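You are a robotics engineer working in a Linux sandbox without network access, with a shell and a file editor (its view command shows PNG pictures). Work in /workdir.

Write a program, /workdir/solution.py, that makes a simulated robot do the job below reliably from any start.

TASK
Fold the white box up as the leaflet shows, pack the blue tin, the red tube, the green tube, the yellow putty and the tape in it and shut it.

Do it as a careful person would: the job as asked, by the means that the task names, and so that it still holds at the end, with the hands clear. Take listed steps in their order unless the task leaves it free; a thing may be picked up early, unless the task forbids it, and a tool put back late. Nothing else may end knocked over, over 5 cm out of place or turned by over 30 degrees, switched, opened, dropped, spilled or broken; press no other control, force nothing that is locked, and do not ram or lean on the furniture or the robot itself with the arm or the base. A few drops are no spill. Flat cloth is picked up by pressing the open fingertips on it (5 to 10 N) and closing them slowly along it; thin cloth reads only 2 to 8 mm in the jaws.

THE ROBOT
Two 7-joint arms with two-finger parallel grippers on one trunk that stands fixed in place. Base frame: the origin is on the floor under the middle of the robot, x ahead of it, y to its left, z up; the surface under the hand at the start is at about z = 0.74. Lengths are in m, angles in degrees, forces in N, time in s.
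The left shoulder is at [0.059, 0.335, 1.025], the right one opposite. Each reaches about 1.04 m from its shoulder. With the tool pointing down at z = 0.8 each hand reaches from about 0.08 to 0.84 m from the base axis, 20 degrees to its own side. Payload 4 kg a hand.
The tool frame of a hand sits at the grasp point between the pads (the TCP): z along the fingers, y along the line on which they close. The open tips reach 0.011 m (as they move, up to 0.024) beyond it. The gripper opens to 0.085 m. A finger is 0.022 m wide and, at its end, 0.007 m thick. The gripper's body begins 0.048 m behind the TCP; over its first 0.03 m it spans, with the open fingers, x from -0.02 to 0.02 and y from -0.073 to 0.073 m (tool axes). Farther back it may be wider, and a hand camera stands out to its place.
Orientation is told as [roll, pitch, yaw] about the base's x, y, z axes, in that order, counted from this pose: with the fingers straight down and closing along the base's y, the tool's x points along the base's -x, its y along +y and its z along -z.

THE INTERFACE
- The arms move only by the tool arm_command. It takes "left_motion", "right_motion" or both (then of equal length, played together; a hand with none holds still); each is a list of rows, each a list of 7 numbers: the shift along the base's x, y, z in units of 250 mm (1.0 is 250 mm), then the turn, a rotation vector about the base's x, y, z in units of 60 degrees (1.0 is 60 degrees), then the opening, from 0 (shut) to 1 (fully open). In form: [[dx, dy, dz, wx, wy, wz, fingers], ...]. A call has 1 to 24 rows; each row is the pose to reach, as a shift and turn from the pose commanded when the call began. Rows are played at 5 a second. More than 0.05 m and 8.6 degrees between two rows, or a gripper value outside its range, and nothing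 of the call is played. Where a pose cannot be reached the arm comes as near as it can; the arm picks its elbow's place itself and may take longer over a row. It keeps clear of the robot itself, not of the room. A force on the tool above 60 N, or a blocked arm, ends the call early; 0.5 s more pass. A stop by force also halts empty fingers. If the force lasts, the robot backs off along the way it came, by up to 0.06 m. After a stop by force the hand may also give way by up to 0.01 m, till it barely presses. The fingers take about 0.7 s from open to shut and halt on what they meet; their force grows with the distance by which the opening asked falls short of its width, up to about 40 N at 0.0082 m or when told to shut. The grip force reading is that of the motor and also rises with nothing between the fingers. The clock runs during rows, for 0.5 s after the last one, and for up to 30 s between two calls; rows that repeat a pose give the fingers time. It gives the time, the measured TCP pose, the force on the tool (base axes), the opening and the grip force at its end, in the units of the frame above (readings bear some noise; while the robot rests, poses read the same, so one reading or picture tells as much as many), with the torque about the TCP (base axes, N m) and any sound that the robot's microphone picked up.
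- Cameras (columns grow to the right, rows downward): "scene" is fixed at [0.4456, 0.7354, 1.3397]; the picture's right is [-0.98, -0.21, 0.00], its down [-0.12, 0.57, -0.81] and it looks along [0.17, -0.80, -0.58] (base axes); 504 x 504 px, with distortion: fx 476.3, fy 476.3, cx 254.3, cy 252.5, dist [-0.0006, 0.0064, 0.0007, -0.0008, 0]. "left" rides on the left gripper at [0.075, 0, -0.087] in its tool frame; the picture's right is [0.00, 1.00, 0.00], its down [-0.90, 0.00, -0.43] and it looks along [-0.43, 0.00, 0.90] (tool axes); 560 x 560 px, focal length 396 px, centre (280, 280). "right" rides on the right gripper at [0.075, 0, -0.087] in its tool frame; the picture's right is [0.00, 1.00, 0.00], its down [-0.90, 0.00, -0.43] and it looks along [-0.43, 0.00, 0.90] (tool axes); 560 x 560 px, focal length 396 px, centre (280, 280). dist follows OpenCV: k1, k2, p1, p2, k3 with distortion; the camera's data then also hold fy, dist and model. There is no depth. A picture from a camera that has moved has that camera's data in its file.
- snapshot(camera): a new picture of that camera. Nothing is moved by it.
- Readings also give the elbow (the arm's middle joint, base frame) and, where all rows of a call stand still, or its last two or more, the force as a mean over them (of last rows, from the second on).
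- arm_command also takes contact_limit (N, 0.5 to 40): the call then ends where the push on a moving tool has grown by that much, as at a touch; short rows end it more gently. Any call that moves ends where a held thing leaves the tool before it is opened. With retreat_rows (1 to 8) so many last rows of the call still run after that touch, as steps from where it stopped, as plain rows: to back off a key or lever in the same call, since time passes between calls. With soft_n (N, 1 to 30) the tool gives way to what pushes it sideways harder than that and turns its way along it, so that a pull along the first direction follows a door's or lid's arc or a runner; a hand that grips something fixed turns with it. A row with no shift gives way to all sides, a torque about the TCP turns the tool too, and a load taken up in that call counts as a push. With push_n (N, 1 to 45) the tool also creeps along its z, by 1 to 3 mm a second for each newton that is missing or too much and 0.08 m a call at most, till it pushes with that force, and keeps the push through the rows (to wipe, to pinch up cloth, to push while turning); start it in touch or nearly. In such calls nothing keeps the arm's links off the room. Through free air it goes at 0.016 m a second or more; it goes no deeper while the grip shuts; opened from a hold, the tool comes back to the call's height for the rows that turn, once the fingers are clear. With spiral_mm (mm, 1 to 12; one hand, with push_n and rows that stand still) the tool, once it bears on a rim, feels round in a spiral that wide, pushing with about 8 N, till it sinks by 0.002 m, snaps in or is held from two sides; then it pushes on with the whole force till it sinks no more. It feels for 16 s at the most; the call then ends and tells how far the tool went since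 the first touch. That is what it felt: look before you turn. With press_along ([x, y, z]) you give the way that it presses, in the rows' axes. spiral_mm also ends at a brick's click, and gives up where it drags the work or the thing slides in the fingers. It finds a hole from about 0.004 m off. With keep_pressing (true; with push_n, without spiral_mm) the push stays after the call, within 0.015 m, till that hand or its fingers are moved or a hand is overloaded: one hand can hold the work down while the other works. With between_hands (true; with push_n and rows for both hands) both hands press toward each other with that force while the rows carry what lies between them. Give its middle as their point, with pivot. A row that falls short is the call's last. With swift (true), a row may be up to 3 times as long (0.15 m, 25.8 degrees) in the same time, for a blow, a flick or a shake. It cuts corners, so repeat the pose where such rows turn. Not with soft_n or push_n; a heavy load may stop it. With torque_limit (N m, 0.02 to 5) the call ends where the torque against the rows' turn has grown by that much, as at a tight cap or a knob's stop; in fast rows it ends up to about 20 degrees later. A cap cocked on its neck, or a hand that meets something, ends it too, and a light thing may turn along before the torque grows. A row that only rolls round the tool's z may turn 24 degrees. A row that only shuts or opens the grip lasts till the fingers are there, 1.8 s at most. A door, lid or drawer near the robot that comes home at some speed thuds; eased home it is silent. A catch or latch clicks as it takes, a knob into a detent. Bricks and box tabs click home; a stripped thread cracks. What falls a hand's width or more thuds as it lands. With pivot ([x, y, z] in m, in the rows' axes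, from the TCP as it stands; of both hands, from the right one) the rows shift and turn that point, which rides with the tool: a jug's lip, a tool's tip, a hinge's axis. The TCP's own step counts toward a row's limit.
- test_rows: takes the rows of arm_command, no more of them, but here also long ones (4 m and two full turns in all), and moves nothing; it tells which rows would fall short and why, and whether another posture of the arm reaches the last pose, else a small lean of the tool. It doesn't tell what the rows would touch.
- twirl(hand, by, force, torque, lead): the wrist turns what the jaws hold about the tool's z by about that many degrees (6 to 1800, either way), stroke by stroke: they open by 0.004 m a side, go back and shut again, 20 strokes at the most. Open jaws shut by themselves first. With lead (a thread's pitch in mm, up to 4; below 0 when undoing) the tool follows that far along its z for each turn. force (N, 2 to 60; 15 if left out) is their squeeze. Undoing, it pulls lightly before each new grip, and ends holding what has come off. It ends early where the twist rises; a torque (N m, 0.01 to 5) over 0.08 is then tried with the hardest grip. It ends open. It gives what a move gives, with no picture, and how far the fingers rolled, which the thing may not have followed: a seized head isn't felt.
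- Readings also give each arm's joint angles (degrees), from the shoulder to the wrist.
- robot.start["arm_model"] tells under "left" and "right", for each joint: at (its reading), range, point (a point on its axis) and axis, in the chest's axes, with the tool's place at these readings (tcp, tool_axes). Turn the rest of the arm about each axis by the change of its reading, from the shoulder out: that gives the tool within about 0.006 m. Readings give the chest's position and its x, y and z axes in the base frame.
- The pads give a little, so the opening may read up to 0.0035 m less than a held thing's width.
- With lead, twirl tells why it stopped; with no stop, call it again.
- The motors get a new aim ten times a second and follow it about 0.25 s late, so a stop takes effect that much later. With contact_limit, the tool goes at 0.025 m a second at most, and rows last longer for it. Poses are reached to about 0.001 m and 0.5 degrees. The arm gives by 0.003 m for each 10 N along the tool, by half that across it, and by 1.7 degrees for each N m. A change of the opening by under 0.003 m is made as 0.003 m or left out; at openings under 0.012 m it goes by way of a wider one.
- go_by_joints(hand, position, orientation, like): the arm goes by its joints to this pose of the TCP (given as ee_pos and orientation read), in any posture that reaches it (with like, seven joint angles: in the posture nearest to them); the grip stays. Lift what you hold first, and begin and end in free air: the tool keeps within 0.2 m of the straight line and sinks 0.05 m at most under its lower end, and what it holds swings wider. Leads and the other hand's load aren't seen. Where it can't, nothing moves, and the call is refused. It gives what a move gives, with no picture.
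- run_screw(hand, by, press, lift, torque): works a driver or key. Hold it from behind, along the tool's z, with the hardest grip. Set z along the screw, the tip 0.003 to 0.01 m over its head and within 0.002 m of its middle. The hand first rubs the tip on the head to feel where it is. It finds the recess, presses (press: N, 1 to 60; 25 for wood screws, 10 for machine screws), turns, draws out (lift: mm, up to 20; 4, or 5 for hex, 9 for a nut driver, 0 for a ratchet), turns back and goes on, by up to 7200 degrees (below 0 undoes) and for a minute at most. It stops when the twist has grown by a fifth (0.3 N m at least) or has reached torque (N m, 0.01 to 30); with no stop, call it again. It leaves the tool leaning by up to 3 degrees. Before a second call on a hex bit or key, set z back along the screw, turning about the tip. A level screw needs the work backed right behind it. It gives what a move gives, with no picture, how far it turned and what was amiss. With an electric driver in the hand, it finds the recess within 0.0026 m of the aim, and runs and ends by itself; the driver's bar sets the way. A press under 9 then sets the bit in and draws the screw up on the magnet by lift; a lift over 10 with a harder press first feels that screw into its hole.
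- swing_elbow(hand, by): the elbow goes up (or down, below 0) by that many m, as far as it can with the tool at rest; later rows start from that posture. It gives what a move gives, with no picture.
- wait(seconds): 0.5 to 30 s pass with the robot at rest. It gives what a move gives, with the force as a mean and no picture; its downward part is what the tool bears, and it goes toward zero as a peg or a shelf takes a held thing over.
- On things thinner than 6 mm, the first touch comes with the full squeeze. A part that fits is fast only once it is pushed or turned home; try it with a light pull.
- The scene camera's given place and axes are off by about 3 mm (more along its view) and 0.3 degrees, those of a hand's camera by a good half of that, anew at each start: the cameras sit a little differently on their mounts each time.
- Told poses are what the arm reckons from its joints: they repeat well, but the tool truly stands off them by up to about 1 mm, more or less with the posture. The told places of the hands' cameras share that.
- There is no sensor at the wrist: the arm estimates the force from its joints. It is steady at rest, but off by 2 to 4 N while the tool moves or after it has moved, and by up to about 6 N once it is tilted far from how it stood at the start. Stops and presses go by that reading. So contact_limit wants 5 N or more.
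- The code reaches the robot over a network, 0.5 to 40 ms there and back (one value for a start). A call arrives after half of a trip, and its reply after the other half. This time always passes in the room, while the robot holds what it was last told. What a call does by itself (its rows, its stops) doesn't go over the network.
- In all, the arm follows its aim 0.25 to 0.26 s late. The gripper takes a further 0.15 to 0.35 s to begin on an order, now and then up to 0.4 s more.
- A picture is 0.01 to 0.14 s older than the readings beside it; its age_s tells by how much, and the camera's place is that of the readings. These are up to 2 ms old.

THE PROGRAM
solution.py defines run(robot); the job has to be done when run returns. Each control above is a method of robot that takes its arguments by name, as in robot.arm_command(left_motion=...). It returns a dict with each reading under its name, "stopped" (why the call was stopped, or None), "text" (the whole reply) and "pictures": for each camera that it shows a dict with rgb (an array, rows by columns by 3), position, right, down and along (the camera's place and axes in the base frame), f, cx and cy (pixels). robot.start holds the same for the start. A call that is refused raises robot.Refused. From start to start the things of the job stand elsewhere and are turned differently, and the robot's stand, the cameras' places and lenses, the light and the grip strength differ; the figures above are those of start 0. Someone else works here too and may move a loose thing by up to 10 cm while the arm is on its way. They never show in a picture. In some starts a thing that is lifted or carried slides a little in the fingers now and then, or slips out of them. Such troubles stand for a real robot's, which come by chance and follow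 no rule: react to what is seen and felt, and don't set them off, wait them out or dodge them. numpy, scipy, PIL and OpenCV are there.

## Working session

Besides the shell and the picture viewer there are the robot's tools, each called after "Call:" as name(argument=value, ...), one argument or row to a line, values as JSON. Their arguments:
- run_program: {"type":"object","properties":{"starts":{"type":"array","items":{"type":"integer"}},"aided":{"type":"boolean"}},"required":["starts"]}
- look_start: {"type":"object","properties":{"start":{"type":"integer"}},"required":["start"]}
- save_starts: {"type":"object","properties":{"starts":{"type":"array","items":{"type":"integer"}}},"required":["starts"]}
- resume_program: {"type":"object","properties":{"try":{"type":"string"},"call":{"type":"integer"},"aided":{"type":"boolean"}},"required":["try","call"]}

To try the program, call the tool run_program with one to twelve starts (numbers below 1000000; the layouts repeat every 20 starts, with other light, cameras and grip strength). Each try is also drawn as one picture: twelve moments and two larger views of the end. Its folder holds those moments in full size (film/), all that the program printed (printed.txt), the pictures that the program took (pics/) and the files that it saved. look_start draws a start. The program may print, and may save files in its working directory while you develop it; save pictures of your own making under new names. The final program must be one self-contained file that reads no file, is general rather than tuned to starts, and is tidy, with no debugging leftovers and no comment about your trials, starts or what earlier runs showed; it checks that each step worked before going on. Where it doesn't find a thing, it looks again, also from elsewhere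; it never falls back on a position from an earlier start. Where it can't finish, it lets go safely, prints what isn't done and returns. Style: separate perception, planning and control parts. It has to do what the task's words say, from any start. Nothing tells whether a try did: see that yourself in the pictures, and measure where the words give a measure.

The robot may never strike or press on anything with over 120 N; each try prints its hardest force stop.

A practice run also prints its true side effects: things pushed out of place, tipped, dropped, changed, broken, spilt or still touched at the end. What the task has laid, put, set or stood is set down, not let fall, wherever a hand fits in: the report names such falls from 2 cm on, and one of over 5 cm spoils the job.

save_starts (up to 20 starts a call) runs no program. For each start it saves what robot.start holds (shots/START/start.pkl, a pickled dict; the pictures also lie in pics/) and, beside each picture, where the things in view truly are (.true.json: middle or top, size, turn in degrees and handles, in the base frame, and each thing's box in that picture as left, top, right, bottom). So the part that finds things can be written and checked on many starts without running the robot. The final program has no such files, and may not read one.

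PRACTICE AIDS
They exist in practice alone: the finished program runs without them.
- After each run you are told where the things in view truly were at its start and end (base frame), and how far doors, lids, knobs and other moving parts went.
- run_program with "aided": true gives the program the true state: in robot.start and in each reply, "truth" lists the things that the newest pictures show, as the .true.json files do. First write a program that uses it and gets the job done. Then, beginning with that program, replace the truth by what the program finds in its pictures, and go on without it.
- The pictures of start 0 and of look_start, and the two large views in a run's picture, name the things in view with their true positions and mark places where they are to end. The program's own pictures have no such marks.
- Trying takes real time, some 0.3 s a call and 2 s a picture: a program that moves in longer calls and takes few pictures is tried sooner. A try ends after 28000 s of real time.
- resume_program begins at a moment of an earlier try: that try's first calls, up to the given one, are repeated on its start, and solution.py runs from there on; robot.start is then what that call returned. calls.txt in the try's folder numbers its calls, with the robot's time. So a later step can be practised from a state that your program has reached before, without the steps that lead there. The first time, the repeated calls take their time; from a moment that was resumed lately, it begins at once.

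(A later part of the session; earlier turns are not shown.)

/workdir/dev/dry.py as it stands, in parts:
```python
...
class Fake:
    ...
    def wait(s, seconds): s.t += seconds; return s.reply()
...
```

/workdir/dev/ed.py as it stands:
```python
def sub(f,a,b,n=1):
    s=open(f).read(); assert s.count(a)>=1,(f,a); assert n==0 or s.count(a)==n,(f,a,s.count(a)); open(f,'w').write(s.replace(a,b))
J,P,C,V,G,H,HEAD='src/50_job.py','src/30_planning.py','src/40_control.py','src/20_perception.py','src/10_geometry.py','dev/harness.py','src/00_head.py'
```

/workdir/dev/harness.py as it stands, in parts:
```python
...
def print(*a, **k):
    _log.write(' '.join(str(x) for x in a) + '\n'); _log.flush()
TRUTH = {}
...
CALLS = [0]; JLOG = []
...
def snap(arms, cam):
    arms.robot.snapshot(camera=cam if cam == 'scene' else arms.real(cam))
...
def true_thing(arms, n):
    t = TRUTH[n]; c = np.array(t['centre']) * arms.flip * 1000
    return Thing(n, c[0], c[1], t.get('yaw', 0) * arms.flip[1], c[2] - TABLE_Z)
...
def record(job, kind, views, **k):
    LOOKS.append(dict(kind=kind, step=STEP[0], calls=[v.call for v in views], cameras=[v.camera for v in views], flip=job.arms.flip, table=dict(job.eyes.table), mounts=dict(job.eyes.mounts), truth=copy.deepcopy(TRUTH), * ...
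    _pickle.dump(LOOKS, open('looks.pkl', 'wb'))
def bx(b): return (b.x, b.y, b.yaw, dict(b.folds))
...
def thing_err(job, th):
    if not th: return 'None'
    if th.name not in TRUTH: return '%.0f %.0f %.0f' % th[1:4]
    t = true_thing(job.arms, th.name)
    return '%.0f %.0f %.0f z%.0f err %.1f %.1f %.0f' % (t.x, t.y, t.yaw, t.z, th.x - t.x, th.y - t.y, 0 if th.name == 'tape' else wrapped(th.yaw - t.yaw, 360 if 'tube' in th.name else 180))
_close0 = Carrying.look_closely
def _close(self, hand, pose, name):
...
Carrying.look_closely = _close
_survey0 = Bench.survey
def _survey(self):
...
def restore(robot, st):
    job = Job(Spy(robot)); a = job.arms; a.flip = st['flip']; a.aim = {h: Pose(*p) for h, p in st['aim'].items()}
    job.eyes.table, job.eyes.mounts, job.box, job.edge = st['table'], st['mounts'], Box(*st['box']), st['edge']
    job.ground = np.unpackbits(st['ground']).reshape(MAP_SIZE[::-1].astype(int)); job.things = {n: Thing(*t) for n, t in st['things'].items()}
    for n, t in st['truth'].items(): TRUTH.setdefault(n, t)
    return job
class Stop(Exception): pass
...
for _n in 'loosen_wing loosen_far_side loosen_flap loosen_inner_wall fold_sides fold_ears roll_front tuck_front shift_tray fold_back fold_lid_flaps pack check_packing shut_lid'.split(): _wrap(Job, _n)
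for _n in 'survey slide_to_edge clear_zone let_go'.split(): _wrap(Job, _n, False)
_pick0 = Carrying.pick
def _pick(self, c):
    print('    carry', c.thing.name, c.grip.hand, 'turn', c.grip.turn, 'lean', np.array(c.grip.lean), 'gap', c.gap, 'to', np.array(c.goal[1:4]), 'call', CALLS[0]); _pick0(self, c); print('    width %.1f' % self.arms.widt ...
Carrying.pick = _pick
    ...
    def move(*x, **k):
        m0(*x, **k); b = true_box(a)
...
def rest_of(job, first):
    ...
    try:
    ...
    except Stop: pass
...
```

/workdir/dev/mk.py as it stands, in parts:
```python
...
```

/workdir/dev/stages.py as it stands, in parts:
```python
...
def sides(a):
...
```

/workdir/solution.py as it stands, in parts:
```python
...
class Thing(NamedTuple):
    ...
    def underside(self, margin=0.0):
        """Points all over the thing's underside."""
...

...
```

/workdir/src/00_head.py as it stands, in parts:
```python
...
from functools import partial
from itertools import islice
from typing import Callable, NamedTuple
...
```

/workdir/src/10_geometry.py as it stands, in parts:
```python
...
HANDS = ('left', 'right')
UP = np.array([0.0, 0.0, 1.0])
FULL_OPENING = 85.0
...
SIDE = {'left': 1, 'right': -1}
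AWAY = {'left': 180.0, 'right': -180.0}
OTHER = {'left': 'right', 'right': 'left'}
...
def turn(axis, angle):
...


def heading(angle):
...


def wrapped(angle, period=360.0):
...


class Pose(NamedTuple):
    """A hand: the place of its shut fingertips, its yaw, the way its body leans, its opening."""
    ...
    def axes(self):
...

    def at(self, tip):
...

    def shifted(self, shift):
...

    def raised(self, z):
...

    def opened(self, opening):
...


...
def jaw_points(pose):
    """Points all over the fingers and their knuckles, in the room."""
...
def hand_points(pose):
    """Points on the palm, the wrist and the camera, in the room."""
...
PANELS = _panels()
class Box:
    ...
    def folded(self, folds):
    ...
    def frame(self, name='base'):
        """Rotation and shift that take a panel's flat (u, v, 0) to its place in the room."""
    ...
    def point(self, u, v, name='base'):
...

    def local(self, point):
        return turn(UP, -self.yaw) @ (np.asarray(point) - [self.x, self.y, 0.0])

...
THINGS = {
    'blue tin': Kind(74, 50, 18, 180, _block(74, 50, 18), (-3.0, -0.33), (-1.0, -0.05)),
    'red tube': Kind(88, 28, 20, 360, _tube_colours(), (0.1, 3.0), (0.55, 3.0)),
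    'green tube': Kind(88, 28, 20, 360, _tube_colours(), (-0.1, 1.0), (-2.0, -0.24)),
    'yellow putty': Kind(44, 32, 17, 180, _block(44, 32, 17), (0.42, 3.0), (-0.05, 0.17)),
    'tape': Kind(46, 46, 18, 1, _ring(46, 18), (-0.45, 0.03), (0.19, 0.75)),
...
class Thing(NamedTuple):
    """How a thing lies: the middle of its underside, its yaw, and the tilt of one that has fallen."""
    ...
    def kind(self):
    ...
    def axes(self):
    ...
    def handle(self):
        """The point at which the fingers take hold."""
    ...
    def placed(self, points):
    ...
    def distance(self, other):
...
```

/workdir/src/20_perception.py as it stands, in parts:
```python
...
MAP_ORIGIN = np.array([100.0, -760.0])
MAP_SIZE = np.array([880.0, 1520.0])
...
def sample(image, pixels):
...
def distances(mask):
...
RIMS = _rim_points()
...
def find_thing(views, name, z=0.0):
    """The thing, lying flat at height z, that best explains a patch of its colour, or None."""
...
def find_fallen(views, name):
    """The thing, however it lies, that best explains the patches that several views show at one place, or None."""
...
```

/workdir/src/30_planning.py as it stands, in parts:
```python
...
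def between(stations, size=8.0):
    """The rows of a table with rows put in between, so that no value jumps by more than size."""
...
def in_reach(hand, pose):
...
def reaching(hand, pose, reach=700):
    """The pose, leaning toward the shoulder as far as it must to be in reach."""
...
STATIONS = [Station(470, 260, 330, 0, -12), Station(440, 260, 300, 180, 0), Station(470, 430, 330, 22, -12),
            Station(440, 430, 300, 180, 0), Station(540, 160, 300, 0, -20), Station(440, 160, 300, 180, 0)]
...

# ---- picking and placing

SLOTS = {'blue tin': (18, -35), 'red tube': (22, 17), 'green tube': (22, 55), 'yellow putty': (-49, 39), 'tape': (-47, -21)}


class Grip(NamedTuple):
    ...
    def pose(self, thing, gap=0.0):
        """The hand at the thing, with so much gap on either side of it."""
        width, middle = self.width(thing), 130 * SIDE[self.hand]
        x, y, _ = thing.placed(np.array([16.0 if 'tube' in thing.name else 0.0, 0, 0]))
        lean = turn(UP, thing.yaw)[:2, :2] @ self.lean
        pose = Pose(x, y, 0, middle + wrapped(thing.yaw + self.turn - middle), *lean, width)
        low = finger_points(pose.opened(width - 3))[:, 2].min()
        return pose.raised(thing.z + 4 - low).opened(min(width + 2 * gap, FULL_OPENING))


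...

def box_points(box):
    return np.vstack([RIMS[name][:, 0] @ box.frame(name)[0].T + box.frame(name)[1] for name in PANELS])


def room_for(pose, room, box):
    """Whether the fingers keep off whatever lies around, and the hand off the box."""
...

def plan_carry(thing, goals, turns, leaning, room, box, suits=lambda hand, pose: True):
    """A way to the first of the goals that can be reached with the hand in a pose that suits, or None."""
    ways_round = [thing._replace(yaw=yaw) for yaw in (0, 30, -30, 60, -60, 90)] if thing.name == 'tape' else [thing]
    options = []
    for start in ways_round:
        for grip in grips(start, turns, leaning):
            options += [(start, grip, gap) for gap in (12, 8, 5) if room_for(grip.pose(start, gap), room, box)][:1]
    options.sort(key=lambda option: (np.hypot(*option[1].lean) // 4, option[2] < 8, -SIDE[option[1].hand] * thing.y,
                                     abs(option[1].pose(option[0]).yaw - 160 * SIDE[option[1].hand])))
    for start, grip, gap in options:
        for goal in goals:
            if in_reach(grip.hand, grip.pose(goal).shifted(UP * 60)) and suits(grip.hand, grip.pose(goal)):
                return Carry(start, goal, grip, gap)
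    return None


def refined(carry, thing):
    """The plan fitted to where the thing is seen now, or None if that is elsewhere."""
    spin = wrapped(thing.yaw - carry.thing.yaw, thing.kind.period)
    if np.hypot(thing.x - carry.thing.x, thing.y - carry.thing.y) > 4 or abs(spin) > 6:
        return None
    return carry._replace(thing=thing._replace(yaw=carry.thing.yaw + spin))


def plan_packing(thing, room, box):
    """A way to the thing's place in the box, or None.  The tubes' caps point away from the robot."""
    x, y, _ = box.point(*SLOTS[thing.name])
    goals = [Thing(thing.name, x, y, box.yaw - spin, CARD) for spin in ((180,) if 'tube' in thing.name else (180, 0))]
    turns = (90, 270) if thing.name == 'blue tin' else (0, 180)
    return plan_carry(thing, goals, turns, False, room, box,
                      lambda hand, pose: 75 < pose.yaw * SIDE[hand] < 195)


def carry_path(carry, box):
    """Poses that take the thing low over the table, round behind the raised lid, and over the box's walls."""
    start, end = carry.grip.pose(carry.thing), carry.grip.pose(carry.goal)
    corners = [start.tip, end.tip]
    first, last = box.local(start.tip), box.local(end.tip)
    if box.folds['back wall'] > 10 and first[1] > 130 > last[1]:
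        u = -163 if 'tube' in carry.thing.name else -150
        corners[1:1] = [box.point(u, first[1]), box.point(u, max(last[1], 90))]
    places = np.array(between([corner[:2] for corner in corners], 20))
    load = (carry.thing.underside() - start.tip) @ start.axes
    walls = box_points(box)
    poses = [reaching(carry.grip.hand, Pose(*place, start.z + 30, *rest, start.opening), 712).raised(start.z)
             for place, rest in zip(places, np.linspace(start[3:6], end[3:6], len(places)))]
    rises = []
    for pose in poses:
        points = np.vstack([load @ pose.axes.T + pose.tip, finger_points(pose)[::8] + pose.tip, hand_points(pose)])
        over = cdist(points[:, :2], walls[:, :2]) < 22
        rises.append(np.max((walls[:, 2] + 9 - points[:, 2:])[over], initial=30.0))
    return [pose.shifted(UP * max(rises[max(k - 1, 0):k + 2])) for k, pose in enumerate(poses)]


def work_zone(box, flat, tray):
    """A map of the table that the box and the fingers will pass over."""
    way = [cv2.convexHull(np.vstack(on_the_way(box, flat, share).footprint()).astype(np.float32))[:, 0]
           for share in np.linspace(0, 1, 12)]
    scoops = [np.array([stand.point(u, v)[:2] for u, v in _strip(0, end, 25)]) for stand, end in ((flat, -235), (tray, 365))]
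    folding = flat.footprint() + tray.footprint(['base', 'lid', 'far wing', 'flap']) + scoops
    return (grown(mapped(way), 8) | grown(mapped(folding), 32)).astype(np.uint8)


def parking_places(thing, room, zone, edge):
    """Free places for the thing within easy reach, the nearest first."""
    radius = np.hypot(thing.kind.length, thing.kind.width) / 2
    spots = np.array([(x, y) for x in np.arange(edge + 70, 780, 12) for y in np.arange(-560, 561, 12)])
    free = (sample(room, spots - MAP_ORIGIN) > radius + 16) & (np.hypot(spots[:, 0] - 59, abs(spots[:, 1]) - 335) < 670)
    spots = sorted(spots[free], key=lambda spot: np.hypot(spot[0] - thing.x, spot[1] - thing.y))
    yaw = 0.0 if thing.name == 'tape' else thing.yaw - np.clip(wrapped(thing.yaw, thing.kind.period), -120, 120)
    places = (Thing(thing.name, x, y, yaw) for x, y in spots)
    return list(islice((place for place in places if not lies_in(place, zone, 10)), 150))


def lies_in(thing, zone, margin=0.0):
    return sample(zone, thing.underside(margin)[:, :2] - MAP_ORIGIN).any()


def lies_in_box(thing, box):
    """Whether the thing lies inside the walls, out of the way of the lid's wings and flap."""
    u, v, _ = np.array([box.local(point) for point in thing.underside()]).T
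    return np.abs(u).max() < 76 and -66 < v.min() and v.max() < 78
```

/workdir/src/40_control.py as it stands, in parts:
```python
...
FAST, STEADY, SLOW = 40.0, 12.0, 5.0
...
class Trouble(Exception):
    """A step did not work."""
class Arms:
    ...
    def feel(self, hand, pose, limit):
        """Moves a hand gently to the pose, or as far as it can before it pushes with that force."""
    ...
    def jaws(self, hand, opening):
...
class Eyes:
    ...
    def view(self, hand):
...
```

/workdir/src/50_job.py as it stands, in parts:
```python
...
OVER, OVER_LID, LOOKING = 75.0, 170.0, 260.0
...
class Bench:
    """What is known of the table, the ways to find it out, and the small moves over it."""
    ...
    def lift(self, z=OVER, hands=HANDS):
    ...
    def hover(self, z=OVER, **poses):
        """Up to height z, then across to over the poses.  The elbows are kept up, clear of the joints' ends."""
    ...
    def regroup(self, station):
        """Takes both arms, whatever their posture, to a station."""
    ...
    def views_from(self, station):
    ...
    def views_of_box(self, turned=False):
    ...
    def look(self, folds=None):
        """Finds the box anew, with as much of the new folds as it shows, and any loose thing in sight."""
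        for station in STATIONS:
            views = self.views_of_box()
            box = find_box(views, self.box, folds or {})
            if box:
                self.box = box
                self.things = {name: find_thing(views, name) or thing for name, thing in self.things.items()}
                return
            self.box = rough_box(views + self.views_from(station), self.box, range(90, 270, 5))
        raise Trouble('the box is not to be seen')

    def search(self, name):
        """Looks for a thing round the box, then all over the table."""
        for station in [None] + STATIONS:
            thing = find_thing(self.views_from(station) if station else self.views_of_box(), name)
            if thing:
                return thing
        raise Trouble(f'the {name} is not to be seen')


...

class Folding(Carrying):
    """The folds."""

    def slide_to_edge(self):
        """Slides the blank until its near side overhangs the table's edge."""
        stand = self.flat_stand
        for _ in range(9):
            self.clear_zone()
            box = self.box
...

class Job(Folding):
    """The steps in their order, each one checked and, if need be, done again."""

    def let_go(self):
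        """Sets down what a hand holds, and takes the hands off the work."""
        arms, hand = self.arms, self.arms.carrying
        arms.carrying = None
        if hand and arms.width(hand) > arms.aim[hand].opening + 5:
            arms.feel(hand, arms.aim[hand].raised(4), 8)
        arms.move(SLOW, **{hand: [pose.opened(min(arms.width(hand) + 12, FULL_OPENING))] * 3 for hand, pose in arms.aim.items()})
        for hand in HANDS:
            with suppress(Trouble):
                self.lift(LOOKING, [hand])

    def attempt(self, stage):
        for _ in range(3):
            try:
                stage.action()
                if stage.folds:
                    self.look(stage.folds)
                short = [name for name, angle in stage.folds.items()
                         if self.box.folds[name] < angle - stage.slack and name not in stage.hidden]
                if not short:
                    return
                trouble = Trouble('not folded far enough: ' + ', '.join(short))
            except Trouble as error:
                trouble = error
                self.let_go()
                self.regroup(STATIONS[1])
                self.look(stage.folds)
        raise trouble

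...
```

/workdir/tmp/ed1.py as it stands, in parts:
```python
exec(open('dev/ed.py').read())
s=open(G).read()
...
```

```bash
cd /workdir && cat > tmp/ed2.py <<'E'
exec(open('dev/ed.py').read())
s=open(P).read()
s=s.replace('''        x, y, _ = thing.placed(np.array([16.0 if 'tube' in thing.name else 0.0, 0, 0]))
''','''        x, y, _ = thing.handle
''')
a=s.index('def box_points('); b=s.index('def plan_carry(')
s=s[:a]+'''class Relief:
    """A map of how high all that is on the table stands."""

    def __init__(self, ground, box, things):
        rims = [RIMS[name][:, 0] @ box.frame(name)[0].T + box.frame(name)[1] for name in PANELS]
        points = np.vstack(rims + [thing.body(-2) for thing in things])
        columns, rows = np.clip(points[:, :2] - MAP_ORIGIN + 0.5, 0, MAP_SIZE - 1).astype(int).T
        heights = ground * np.float32(UNKNOWN_HEIGHT)
        np.maximum.at(heights, (rows, columns), points[:, 2])
        self.heights = {margin: cv2.dilate(heights, np.ones((2 * margin + 1,) * 2)) for margin in (3, 10, 20)}

    def headroom(self, points, margin):
        """How far the points are above all that lies within the margin round them."""
        return np.min(points[:, 2] - sample(self.heights[margin], points[:, :2] - MAP_ORIGIN))

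    def admits(self, pose):
        """Whether a hand can come down to the pose."""
        return self.headroom(jaw_points(pose), 3) > 0 and self.headroom(hand_points(pose), 10) > 8

    def room(self, z):
        """A map of the distance from all that stands higher than z."""
        return distances(self.heights[3] > z) + 3


'''+s[b:]
s=s.replace('''def plan_carry(thing, goals, turns, leaning, room, box, suits=lambda hand, pose: True):
    """A way to the first of the goals that can be reached with the hand in a pose that suits, or None."""
''','''def plan_carry(thing, goals, turns, leaning, relief, suits=lambda hand, pose: True):
    """A way to the first of the goals that can be reached with the hand in a pose that suits, or None."""
    if not thing.flat:
        return None
''')
s=s.replace("for gap in (12, 8, 5) if room_for(grip.pose(start, gap), room, box)][:1]","for gap in (12, 8, 5, 3) if relief.admits(grip.pose(start, gap))][:1]")
s=s.replace("    if np.hypot(thing.x - carry.thing.x, thing.y - carry.thing.y) > 4 or abs(spin) > 6:","    if thing.distance(carry.thing) > 4 or abs(spin) > 6 or abs(thing.z - carry.thing.z) > 4 or not thing.flat:")
s=s.replace("def plan_packing(thing, room, box):","def plan_packing(thing, relief, box):")
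s=s.replace('''    return plan_carry(thing, goals, turns, False, room, box,
                      lambda hand, pose: 75 < pose.yaw * SIDE[hand] < 195)
''','''    return plan_carry(thing, goals, turns, False, relief, lambda hand, pose: 75 < pose.yaw * SIDE[hand] < 195)
''')
a=s.index('def carry_path('); b=s.index('def work_zone(')
s=s[:a]+'''def carry_path(carry, relief, box):
    """Poses that take the thing low over the table, round behind the raised lid, over the box's walls and down near its goal."""
    start, end = carry.grip.pose(carry.thing), carry.grip.pose(carry.goal)
    corners = [start.tip, end.tip]
    first, last = box.local(start.tip)[1], box.local(end.tip)[1]
    if box.folds['back wall'] > 10 and min(first, last) < 130 < max(first, last):
        corners[1:1] = [box.point(-163 if 'tube' in carry.thing.name else -150, max(v, 90)) for v in (first, last)]
    places = np.array(between([corner[:2] for corner in corners], 20))
    load = (carry.thing.body() - start.tip) @ start.axes

    def points(pose):
        return np.vstack([load @ pose.axes.T + pose.tip, jaw_points(pose), hand_points(pose)])

    poses = [reaching(carry.grip.hand, Pose(*place, end.z + 30, *rest, start.opening), 712).raised(end.z)
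             for place, rest in zip(places, np.linspace(start[3:6], end[3:6], len(places)))]
    rises = [max(9 - relief.headroom(points(pose), 20), 30) for pose in poses]
    rises[0] = max(rises[0], start.z - end.z + 10)
    return ([pose.shifted(UP * max(rises[max(k - 1, 0):k + 2])) for k, pose in enumerate(poses)]
            + [end.shifted(UP * max(6 - relief.headroom(points(end), 3), 28))])


def plan_rake(thing, relief):
    """A hand, and its poses at both ends of a stroke that draws the thing toward free room, or None.

    The poses are at the height of the thing's top.  A thing that stands on edge is drawn over.
    """
    body = thing.body()
    room = relief.room(body[:, 2].min() + 10)
    top = body[np.linalg.norm(body[:, :2] - thing.handle[:2], axis=1) < 13, 2].max()

    def promise(angle):
        way = heading(angle)
        spots = np.vstack([body[:, :2] + way * stroke for stroke in (8, 16, 24, 32)]) - MAP_ORIGIN
        return np.minimum(sample(room, spots), 25).mean() + 10 * abs(way @ thing.axes[:2, 2])

    for angle in sorted(range(0, 360, 15), key=promise, reverse=True):
        for offset, hand, spin in product((-8, -4, 0, 4, 8), HANDS[::1 if thing.y > 0 else -1], (0, 180)):
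            yaw = 130 * SIDE[hand] + wrapped(angle + spin - 130 * SIDE[hand])
            start = reaching(hand, Pose(*thing.handle[:2] + heading(angle) * offset, top, yaw))
            end = start.shifted([*heading(angle) * 30, 0])
            if all(in_reach(hand, pose) and relief.admits(pose.shifted(UP * 6)) for pose in (start, end)):
                return hand, start, end
    return None


'''+s[b:]
s=s.replace("def parking_places(thing, room, zone, edge):","def parking_places(thing, relief, zone, edge):")
s=s.replace("(sample(room, spots - MAP_ORIGIN) > radius + 16)","(sample(relief.room(10), spots - MAP_ORIGIN) > radius + 16)")
s=s.replace("thing.underside(margin)[:, :2]","thing.body(margin)[:, :2]")
s=s.replace('''    """Whether the thing lies inside the walls, out of the way of the lid's wings and flap."""
    u, v, _ = np.array([box.local(point) for point in thing.underside()]).T
    return np.abs(u).max() < 76 and -66 < v.min() and v.max() < 78
''','''    """Whether the thing lies inside the walls, out of the way of the lid, its wings and its flap."""
    u, v, z = box.local(thing.body()).T
    return np.abs(u).max() < 76 and -66 < v.min() and v.max() < 78 and z.max() < 45
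''')
s=s.replace("# ---- picking and placing\n\n","# ---- picking and placing\n\nUNKNOWN_HEIGHT = 26.0\n")
open(P,'w').write(s)
sub(G,'''    def local(self, point):
        return turn(UP, -self.yaw) @ (np.asarray(point) - [self.x, self.y, 0.0])''','''    def local(self, points):
        return (np.asarray(points) - [self.x, self.y, 0.0]) @ turn(UP, self.yaw)''')
sub(HEAD,"from itertools import islice","from itertools import islice, product")

s=open(J).read()
s=s.replace('''                self.things = {name: find_thing(views, name) or thing for name, thing in self.things.items()}
''','''                for name, thing in self.things.items():
                    self.things[name] = thing.flat and find_thing(views, name, thing.z) or thing
''')
a=s.index('    def search(self, name):'); b=s.index('class Folding(')
s=s[:a]+'''    def make_way(self, hand):
        """Takes the other hand to its own side."""
        self.hover(OVER_LID, **{OTHER[hand]: Pose(self.edge + 110, -470 * SIDE[hand], 0, -AWAY[hand], opening=FULL_OPENING)})

    def views_round(self, x, y):
        hand = 'left' if y > 0 else 'right'
        self.make_way(hand)
        views = []
        for ahead, aside in ((-55, 0), (20, 60), (20, -60)):
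            self.hover(OVER_LID, **{hand: Pose(x + ahead, y + aside, 0, AWAY[hand], opening=FULL_OPENING)})
            views.append(self.eyes.view(hand))
        return views

    def search(self, name):
        """Looks for a thing round the box, then all over the table."""
        views = []
        for station in [None] + STATIONS:
            views += self.views_from(station) if station else self.views_of_box()
            thing = find_thing(views[-2:], name) or find_fallen(views, name)
            if thing:
                return thing
        raise Trouble(f'the {name} is not to be seen')

    def examine(self, name):
        """Looks at a thing from three sides to learn how it lies; if it is not there, searches for it."""
        for _ in range(3):
            last = self.things[name]
            views = self.views_round(*last.handle[:2])
            thing = find_fallen(views, name) or find_thing(views, name)
            self.things[name] = thing or self.search(name)
            if thing and thing.distance(last) < 45:
                return

    def let_go(self):
        """Sets down what a hand holds, and takes the hands off the work."""
        arms, hand = self.arms, self.arms.carrying
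        arms.carrying = None
        if hand and arms.width(hand) > arms.aim[hand].opening + 5:
            arms.feel(hand, arms.aim[hand].raised(4), 8)
        arms.move(SLOW, **{hand: [pose.opened(min(arms.width(hand) + 12, FULL_OPENING))] * 3 for hand, pose in arms.aim.items()})
        for hand in HANDS:
            with suppress(Trouble):
                self.lift(LOOKING, [hand])

    def start_afresh(self, folds=None):
        self.let_go()
        self.regroup(STATIONS[1])
        self.look(folds)


class Carrying(Bench):
    """Picking and placing."""

    def __init__(self, robot):
        super().__init__(robot)
        self.not_set_down = set()

    @property
    def zone(self):
        return work_zone(self.box, self.flat_stand, self.tray_stand)

    def relief_round(self, name):
        return Relief(self.ground, self.box, [thing for thing in self.things.values() if thing.name != name])

    def parking_plan(self, name):
        thing, relief = self.things[name], self.relief_round(name)
        turns = (0, 90, 180, 270) if name == 'yellow putty' else (0, 180)
        return plan_carry(thing, parking_places(thing, relief, self.zone, self.edge), turns, True, relief)

    def packing_plan(self, name):
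        return plan_packing(self.things[name], self.relief_round(name), self.box)

    def look_closely(self, hand, pose, name):
        """Finds a thing from over the pose; if glare or a wall hides part of it, from other sides."""
        self.arms.move(**{hand: [reaching(hand, pose.raised(100).opened(FULL_OPENING))] * 2})
        thing = find_thing([self.eyes.view(hand)], name, self.things[name].z)
        if thing:
            self.things[name] = thing
        else:
            self.examine(name)

    def approach(self, name, planner):
        """Gives a plan that holds for the thing as it is seen from close by, or None."""
        for _ in range(5):
            carry = planner(name)
            if not carry:
                return None
            hand, pose = carry.grip.hand, carry.grip.pose(carry.thing).opened(FULL_OPENING)
            self.make_way(hand)
            self.hover(OVER_LID, **{hand: pose})
            self.look_closely(hand, pose, name)
            carry = refined(carry, self.things[name])
            if carry:
                if self.arms.aim[hand].z > 120:
                    self.make_way(hand)
                    self.hover(OVER_LID, **{hand: pose})
                return carry
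        raise Trouble(f'the {name} does not stay where it was seen')

    def pick(self, carry):
        arms, hand = self.arms, carry.grip.hand
        pose, width = carry.grip.pose(carry.thing, carry.gap), carry.grip.width(carry.thing)
        above = [reaching(hand, pose.shifted(-pose.axes[:, 2] * back), 712) for back in (arms.aim[hand].z - pose.z, 60, 28)]
        arms.move(**{hand: above})
        if arms.feel(hand, pose, 10) > 4:
            raise Trouble(f'the fingers did not get past the {carry.thing.name}')
        arms.jaws(hand, width - 12)
        if abs(arms.width(hand) - width) > 6:
            raise Trouble(f'the {carry.thing.name} is not in the jaws')
        arms.carrying = hand
        self.not_set_down.add(carry.thing.name)

    def set_down(self, carry):
        arms, hand, name = self.arms, carry.grip.hand, carry.thing.name
        width, squeeze = arms.width(hand), arms.aim[hand].opening
        path = [pose.opened(squeeze) for pose in carry_path(carry, self.relief_round(name), self.box)]
        arms.move(STEADY, **{hand: path[0]})
        arms.move(25.0, **{hand: path})
        if arms.width(hand) < width - 5:
            raise Trouble(f'the {name} slipped out')
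        short = arms.feel(hand, carry.grip.pose(carry.goal).shifted(-UP * 0.5).opened(squeeze), 8)
        arms.carrying = None
        arms.jaws(hand, min(arms.width(hand) + 6, FULL_OPENING))
        self.not_set_down.discard(name)
        self.things[name] = carry.goal._replace(z=carry.goal.z + (short if short > 9 else 0.0))
        self.lift(OVER, [hand])

    def carry(self, name, planner):
        """Tries to take a thing where the planner wants it, and sees where it is then.  False if there is no plan."""
        carry = self.approach(name, planner)
        if not carry:
            return False
        hand = carry.grip.hand
        try:
            self.pick(carry)
            self.set_down(carry)
        except Trouble:
            self.things[name] = Thing(name, *self.arms.aim[hand][:2], 0.0)
            self.start_afresh()
            self.examine(name)
        else:
            self.look_closely(hand, carry.grip.pose(carry.goal), name)
        return True

    def rake(self, name):
        """Draws a thing that the jaws cannot take toward free room, with the shut fingers bearing on it."""
        arms, thing = self.arms, self.things[name]
        plan = plan_rake(thing, self.relief_round(name))
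        if not plan:
            raise Trouble(f'the fingers cannot get at the {name}')
        hand, start, end = plan
        self.make_way(hand)
        self.hover(OVER_LID, **{hand: start})
        arms.move(**{hand: start.shifted(UP * 15)})
        arms.feel(hand, start.raised(max(start.z - 15, 8)), 6)
        arms.move(SLOW, **{hand: [pose.raised(arms.aim[hand].z - 2) for pose in (start, end, end)]})
        self.things[name] = Thing(name, end.x, end.y, 0.0)
        self.look()
        self.examine(name)

    def clear_zone(self):
        """Moves the things out of the way that lie where the box is to be folded."""
        for _ in range(4 * len(THINGS)):
            zone = self.zone
            names = [name for name, thing in self.things.items() if lies_in(thing, zone)]
            if not any(self.carry(name, self.parking_plan) for name in names):
                return

    def pack(self, name):
        """Puts a thing in its place.  One that has fallen into the box is taken up again and set down."""
        for _ in range(12):
            if lies_in_box(self.things[name], self.box) and name not in self.not_set_down:
                return
            if not self.carry(name, self.packing_plan) and not self.carry(name, self.parking_plan):
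                self.rake(name)
        self.not_set_down.discard(name)
        if not lies_in_box(self.things[name], self.box):
            raise Trouble(f'the {name} is not in the box')

    def check_packing(self):
        for _ in range(4):
            self.look()
            views = self.views_round(self.box.x + 20, self.box.y)
            self.things = {name: find_fallen(views, name) or thing for name, thing in self.things.items()}
            astray = [name for name, thing in self.things.items() if not lies_in_box(thing, self.box)]
            if not astray:
                return
            for name in astray:
                self.pack(name)
        raise Trouble('the things do not stay clear of the lid')


'''+s[b:]
a=s.index('    def let_go(self):', s.index('class Job(')); b=s.index('    def attempt(')
s=s[:a]+s[b:]
s=s.replace('''                self.let_go()
                self.regroup(STATIONS[1])
                self.look(stage.folds)
''','''                self.start_afresh(stage.folds)
''')
open(J,'w').write(s)

s=open(H).read()
a=s.index('_close0 = Carrying.look_closely'); b=s.index('_survey0 =')
s=s[:a]+'''def where(job, name):
    t = TRUTH[name]; th = true_thing(job.arms, name); p = job.box.local([th.x, th.y, th.z])
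    return '%s u%.0f v%.0f z%.0f y%.0f t%s%s' % (name.split()[0], *p, wrapped(th.yaw - job.box.yaw + 180), t.get('tilt'), ' STALE' if t['stamp'] < CALLS[0] - 3 else '')
_close0 = Carrying.look_closely
def _close(self, hand, pose, name):
    n = self.arms.robot.npic; _close0(self, hand, pose, name)
    if self.arms.robot.npic == n + 1: print('    close', hand, name, thing_err(self, self.things[name]))
Carrying.look_closely = _close
_round0 = Bench.views_round
def _round(self, x, y):
    views = _round0(self, x, y); record(self, 'round', views, name=NAME[0], box=bx(self.box)); return views
Bench.views_round = _round; NAME = [None]
_exam0 = Bench.examine
def _exam(self, name):
    n = self.arms.robot.npic; NAME[0] = name
    try: _exam0(self, name)
    finally: NAME[0] = None
    th = self.things[name]; tilt = np.degrees(np.arccos(min(abs(th.axes[2, 2]), 1)))
    if name in TRUTH: print('    EXAM', where(self, name), '| err', (th.placed(UP * th.kind.height / 2) - true_thing(self.arms, name)[1:3].__add__((true_thing(self.arms, name).z,))).round(), 't%.0f' % tilt, 'p%d' % (self.arms.robot.npic - n))
    else: print('    EXAM', name, np.array(th[1:]), 'p%d' % (self.arms.robot.npic - n))
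Bench.examine = _exam
_rake0 = Carrying.rake
def _rake(self, name):
    p = plan_rake(self.things[name], self.relief_round(name))
    if p: print('    RAKE', p[0][0].upper(), self.box.local(p[1].tip).round(), '>', self.box.local(p[2].tip)[:2].round(), 'call', CALLS[0])
    _rake0(self, name)
Carrying.rake = _rake
_afresh0 = Bench.start_afresh
def _afresh(self, folds=None):
    import sys
    e = sys.exc_info()[1]
    if e and not getattr(e, 'told', 0) and str(e) != 'drop': print('  MISHAP', str(e)[:90], 'call', CALLS[0], self.box.local(self.arms.aim[self.arms.carrying].tip).round() if self.arms.carrying else '')
    _afresh0(self, folds)
Bench.start_afresh = _afresh
'''+s[b:]
s=s.replace("for _n in 'survey slide_to_edge clear_zone let_go'.split()","for _n in 'survey slide_to_edge clear_zone let_go'.split()")
open(H,'w').write(s)
E
python3 tmp/ed2.py; cat > dev/drop.py <<'E'

import random as _random
DROPPED = set(); _set0 = Carrying.set_down
def _set_down(self, carry):
    name = carry.thing.name
    if STEP[0] != 'pack' or name in DROPPED or carry.goal.z == 0: return _set0(self, carry)
    DROPPED.add(name); arms, hand = self.arms, carry.grip.hand; width = arms.width(hand)
    path = [pose.opened(arms.aim[hand].opening) for pose in carry_path(carry, self.relief_round(name), self.box)][:-1]
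    path = [Pose(*p) for p in between(path, 12)]
    near = [k for k, p in enumerate(path) if np.abs(self.box.local(p.tip)[:2]).max() < OPT.get('near', 112)]
    k = _random.choice(near); arms.move(STEADY, **{hand: path[0]}); arms.carrying = None
    arms.move(25.0, **{hand: path[:k + 1]})
    arms.move(12.0, **{hand: [p.opened(width + 10) for p in [path[k]] + path[k:k + 3]]}); arms.wait(1); snap(arms, 'scene')
    print('  DROP', self.box.local(path[k].tip).round(), '->', where(self, name), 'call', CALLS[0]); raise Trouble('drop')
Carrying.set_down = _set_down
_attempt0 = Job.attempt
def _attempt(self, stage):
    try: _attempt0(self, stage)
    except Trouble as e:
        if not stage.title.startswith('pack'): raise
        print('  GAVE UP', where(self, stage.title[9:]), 'call', CALLS[0])
Job.attempt = _attempt
E
cat > dev/e1.py <<'E'
exec(open('/workdir/dev/drop.py').read()) if 0 else None
E
cat dev/drop.py > dev/e1.py; cat >> dev/e1.py <<'E'
def run(robot):
    job = restore(robot, STATE); rest_of(job, 'pack the blue')
E
python3 dev/mk.py 059_start140 458 dev/e1.py; cat dev/dry.py | head -40
```

```text
059_start140
"""offline dry run: python3 dev/dry.py [edges]"""
import sys, os, glob, pickle; sys.path.insert(0, '/workdir/dev')
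import numpy as np
from kin import ARM, target, Rot
os.chdir('/workdir/tmp')
G = {}
exec(''.join(open(f).read() for f in sorted(glob.glob('/workdir/src/[0-5]*.py'))) + open('/workdir/dev/harness.py').read(), G)
def seg(p, q): return np.linspace(p, q, 12)
class Fake:
    def __init__(s):
        st = pickle.load(open('/workdir/shots/9/start.pkl', 'rb'))
        s.q = {h: np.radians(st[h + '_joint angles']) for h in ARM}; s.g = {h: 1.0 for h in ARM}; s.t = 0; s.n = 0
        s.cmd = {h: ARM[h].fk(s.q[h])[:2] for h in ARM}; s.reset(); s.start = s.reply()
    def reset(s): s.m = dict(err=0, mast=999, arms=999, hands=999, j4=0, j6=0, j7=0, xmax=0, low=999, sing=99)
    def reply(s):
        r = dict(stopped=None, text='', clock=s.t); s.n += 1
        for h in ARM:
            p, R = s.cmd[h]; r[h + '_ee_pos'] = p; r[h + '_orientation'] = Rot.from_matrix(R @ np.diag([-1, 1, -1])).as_euler('xyz', degrees=True)
            r[h + '_width'] = s.g[h] * .085; r[h + '_joint angles'] = np.degrees(s.q[h]); r[h + '_elbow'] = ARM[h].fk(s.q[h])[2][3]
            r[h + '_contact_force'] = [0, 0, max(0, 741.5 - (p[2] + R[2, 2] * .024) * 1000) * 2.7]; r[h + '_grasp_force'] = 0
        return r
    def check(s):
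        L = {}; H = {}; m = s.m
        for h in ARM:
            x, R, P, A = ARM[h].fk(s.q[h]); L[h] = np.vstack([seg(P[1], P[3]), seg(P[3], P[5])]) * 1000
            m['mast'] = min(m['mast'], np.hypot(L[h][:, 0] + 80, L[h][:, 1]).min() - 70)
            q = np.degrees(s.q[h]); m['j4'] = max(m['j4'], q[3]); m['j6'] = max(m['j6'], abs(q[5])); m['j7'] = max(m['j7'], abs(q[6])); m['sing'] = min(m['sing'], abs(q[5]))
            class P_: opening = s.g[h] * 85; axes = R; tip = x * 1000 + R[:, 2] * 24 - [0, 0, 740]
            H[h] = G['hand_points'](P_); body = H[h][:len(G['_BODY'])]
            m['xmax'] = max(m['xmax'], (H[h][:, 0] - 0.35 * H[h][:, 2])[H[h][:, 2] < 290].max() if (H[h][:, 2] < 290).any() else 0); m['low'] = min(m['low'], body[:, 2].min())
        d = np.linalg.norm(L['left'][:, None] - L['right'], axis=2).min() - 100
        for h, o in (('left', 'right'), ('right', 'left')): d = min(d, G['cKDTree'](H[h] + [0, 0, 740]).query(L[o])[0].min() - 50)
        m['arms'] = min(m['arms'], d); m['hands'] = min(m['hands'], G['cKDTree'](H['left']).query(H['right'])[0].min())
    def arm_command(s, **k):
        rows = {h: k[h + '_motion'] for h in ARM if h + '_motion' in k}; base = dict(s.cmd)
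        for i in range(len(next(iter(rows.values())))):
            for h in rows:
                r = np.array(rows[h][i]); new = (base[h][0] + r[:3] * .25, Rot.from_rotvec(r[3:6] * 60, degrees=True).as_matrix() @ base[h][1]); s.g[h] = r[6]
                assert np.linalg.norm(new[0] - s.cmd[h][0]) < .05 and Rot.from_matrix(new[1] @ s.cmd[h][1].T).magnitude() < np.radians(8.6)
                s.cmd[h] = new; s.q[h], e = ARM[h].ik(s.q[h], *new, it=10); s.m['err'] = max(s.m['err'], e)
```

```bash
cd /workdir && cat > tmp/ed3.py <<'E'
exec(open('dev/ed.py').read())
sub(J,'''            if carry:
                if self.arms.aim[hand].z > 120:
                    self.make_way(hand)
                    self.hover(OVER_LID, **{hand: pose})
                return carry
''','''            if carry:
                self.make_way(hand)
                return carry
''')
sub(J,'''        self.hover(OVER_LID, **{OTHER[hand]: Pose(self.edge + 110, -470 * SIDE[hand], 0, -AWAY[hand], opening=FULL_OPENING)})
''','''        aside = Pose(self.edge + 110, -470 * SIDE[hand], OVER_LID, -AWAY[hand], opening=FULL_OPENING)
        if self.arms.aim[OTHER[hand]] != aside:
            self.hover(OVER_LID, **{OTHER[hand]: aside})
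''')
sub(J,'''        above = [reaching(hand, pose.shifted(-pose.axes[:, 2] * back), 712) for back in (arms.aim[hand].z - pose.z, 60, 28)]
''','''        backs = ((arms.aim[hand].z - pose.z) / -pose.axes[2, 2], 60, 28)
        above = [reaching(hand, pose.shifted(-pose.axes[:, 2] * back), 712) for back in backs]
''')
E
python3 tmp/ed3.py; python3 dev/mk.py 059_start140 458 dev/e1.py
cat > dev/sum2.py <<'E'
"""compact log of the packing part"""
import sys, glob, re
runs = sorted(glob.glob('/workdir/runs/*')); ns = sys.argv[1:] or [runs[-1].split('/')[-1][:3]]
for d in runs:
    if not any(d.split('/')[-1].startswith(n) for n in ns): continue
    out = '#### ' + d.split('/')[-1]; on = False
    for l in open(d + '/log.txt'):
        l = re.sub(r' +', ' ', l.strip()).replace('. ', ' ').replace('.]', ']').replace('[ ', '[')
        if l.startswith('== pack') or l.startswith('== unpack'): on = True
        if not on:
            if re.match('TROUBLE|MISHAP|SHORT|!!|EXAM|RAKE', l) and 'heard' not in l and 'held thing' not in l: out += '\n ' + l[:150]
            continue
        m = re.match(r'== (\S+) ?(.*?) ?call (\d+)', l)
        if m: out += '\n[%s %s]' % ((m.group(2) or m.group(1)).split()[0], m.group(3)); continue
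        m = re.match(r'close (\w+) (\w+)( \w+)? (-?\d+ -?\d+ -?\d+)( z\d+ err (\S+) (\S+) (\S+))?', l)
        if m:
            e = max(abs(float(m.group(6))), abs(float(m.group(7))), abs(float(m.group(8))) / 2) if m.group(5) else 0
            out += ' c' + (m.group(5) if e > 2.5 else ''); continue
        m = re.match(r'carry (\w+)( \w+)? (left|right) turn (\d+) lean \[(.*?)\] gap (\d+) to \[(.*?)\] call (\d+)', l)
        if m:
            lean = [round(float(x)) for x in m.group(5).split()]
            out += ' %s%s' % (m.group(1)[0], m.group(3)[0].upper()) + (str(lean) if any(lean) else '') + ('g' + m.group(6) if m.group(6) != '12' else '') + ('PARK' if 'park' in l else ''); continue
        m = re.match(r'look( BAD \S+)? true (\S+) (\S+) (\S+) err \[(.*?)\] (.*?) ?t=\d+', l)
        if m:
            box = '(%s,%s,%s)' % (m.group(2), m.group(3), m.group(4).replace('/0', '')); e = max(abs(float(x)) for x in m.group(5).split())
            old = globals().get('last'); new = [float(x) for x in (m.group(2), m.group(3), m.group(4).split('/')[0])]; last = new
            out += (' ' + box if not old or max(abs(a - b) for a, b in zip(old, new)) > 2.5 else ' .') + (' e[%s]' % m.group(5) if e > 2.5 else '') + (' ' + m.group(6) if m.group(6) else ''); continue
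        if l.startswith('width') or l.startswith('look [') or l in ('!! heard: a thud', '!! heard: thud'): continue
        m = re.match(r'EXAM (.*?) \| err \[(.*?)\] t(\d+) p(\d+)', l)
        if m:
            e = max(abs(float(x)) for x in m.group(2).split())
            out += ' {%s%s ~%s%s}' % (m.group(1).split(' ', 1)[1], ' e[%s]' % m.group(2) if e > 2 else '', m.group(3), ' p' + m.group(4) if m.group(4) != '3' else ''); continue
        m = re.match(r'DROP (\[.*?\]) -> .* call (\d+)', l)
        if m: out += ' DROP@' + m.group(2); continue
        out += ' <' + l.replace(' (the readings are from after the stop)', '').replace('; the commanded pose is now the measured one', '')[:150] + '>'
    print(out); last = None
    p = open(d + '/printed.txt').read().strip()
    if p: print(p[-700:])
E
python3 - <<'E'
exec(open('dev/ed.py').read())
sub(H,"'to', np.array(c.goal[1:4]), 'call', CALLS[0])","'to', np.array(c.goal[1:4]), 'call', CALLS[0], '' if c.goal.z else 'park')")
E
python3 dev/mk.py 059_start140 458 dev/e1.py
```

```text
059_start140
059_start140
```

Call:
resume_program(
  try="059_start140",
  call=458,
  aided=true,
)

```text
start 140: the program ran to its end; ended at 4027 s after 2555 calls; force stops 0; side effects: kit tin was dropped, not set down; blue tin was let fall 6 cm into its place; picture: runs/060_start140/film.png
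truly, at the start (base frame, m): white box middle [0.667, 0.048, 0.741], turned 143.0 degrees; blue tin middle [0.655, 0.324, 0.749], turned -92.0 degrees; white box inside top [0.666, 0.046, 0.742], turned 143.0 degrees; red tube middle [0.53, 0.303, 0.748], turned -18.0 degrees; green tube middle [0.503, -0.265, 0.748], turned -8.0 degrees; yellow putty middle [0.624, -0.333, 0.748], turned -124.0 degrees; tape middle [0.665, -0.253, 0.749], turned 2.0 degrees; white box lid flap middle [0.493, -0.18, 0.741], turned to 0.0 degrees (shut 90.0, open 0.0); white box lid middle [0.548, -0.108, 0.741], turned to 0.0 degrees (shut 90.0, open 0.0); white box left lid wing middle [0.622, -0.169, 0.741], turned to 0.0 degrees (shut 90.0, open 0.0); white box right lid wing middle [0.47, -0.052, 0.741], turned to 0.0 degrees (shut 90.0, open 0.0); white box right back ear middle [0.523, 0.032, 0.741], turned to 0.0 degrees (shut 90.0, open 0.0); white box right side middle [0.583, 0.112, 0.741], turned to -0.0 degrees (shut 90.0, open 0.0); white box back wall middle [0.606, -0.032, 0.741], turned to -0.0 degrees (shut 90.0, open 0.0); white box left back ear middle [0.69, -0.095, 0.741], turned to 0.0 degrees (shut 90.0, open 0.0); white box right front ear middle [0.645, 0.192, 0.741], turned to -0.0 degrees (shut 90.0, open 0.0)
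truly, at the end (base frame, m): white box middle [0.503, -0.049, 0.741], turned 168.0 degrees; blue tin middle [0.5, -0.05, 0.751], turned 169.0 degrees; white box inside top [0.502, -0.051, 0.742], turned 168.0 degrees; red tube middle [0.474, -0.083, 0.75], turned -7.0 degrees; green tube middle [0.504, -0.367, 0.748], turned 2.0 degrees; yellow putty middle [0.624, -0.308, 0.748], turned 179.0 degrees; tape middle [0.672, -0.248, 0.749], turned 60.0 degrees; white box lid flap middle [0.446, -0.308, 0.816], turned to 54.5 degrees (shut 90.0, open 0.0); white box left lid wing middle [0.539, -0.25, 0.795], turned to 85.3 degrees (shut 90.0, open 0.0); white box lid middle [0.462, -0.235, 0.777], turned to -1.4 degrees (shut 90.0, open 0.0); white box right lid wing middle [0.386, -0.216, 0.795], turned to 87.5 degrees (shut 90.0, open 0.0); white box inner wall middle [0.52, 0.03, 0.791], turned to 69.3 degrees (shut 90.0, open 0.0); white box right back ear middle [0.432, -0.11, 0.767], turned to 85.9 degrees (shut 90.0, open 0.0); white box left back ear middle [0.542, -0.133, 0.767], turned to 88.6 degrees (shut 90.0, open 0.0); white box right side middle [0.422, -0.031, 0.766], turned to 86.7 degrees (shut 90.0, open 0.0); white box wall top middle [0.525, 0.053, 0.783], turned to 45.6 degrees (shut 90.0, open 0.0)
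truly, parts that move: white box lid flap turns from 90 (shut) to 0 (open) degrees: 0 at the start, 0 to 109.7 on the way, 54.5 at the end; white box lid turns from 90 (shut) to 0 (open) degrees: 0 at the start, -3.2 to 2.7 on the way, -1.4 at the end; white box left lid wing turns from 90 (shut) to 0 (open) degrees: 0 at the start, 0 to 143.4 on the way, 85.3 at the end; white box right lid wing turns from 90 (shut) to 0 (open) degrees: 0 at the start, 0 to 146.9 on the way, 87.5 at the end; white box right back ear turns from 90 (shut) to 0 (open) degrees: 0 at the start, -12.7 to 154.3 on the way, 85.9 at the end; white box right side turns from 90 (shut) to 0 (open) degrees: -0 at the start, -0 to 141.9 on the way, 86.7 at the end; white box back wall turns from 90 (shut) to 0 (open) degrees: -0 at the start, -2.1 to 90.5 on the way, 17.9 at the end; white box left back ear turns from 90 (shut) to 0 (open) degrees: 0 at the start, -17.5 to 150.6 on the way, 88.6 at the end
```

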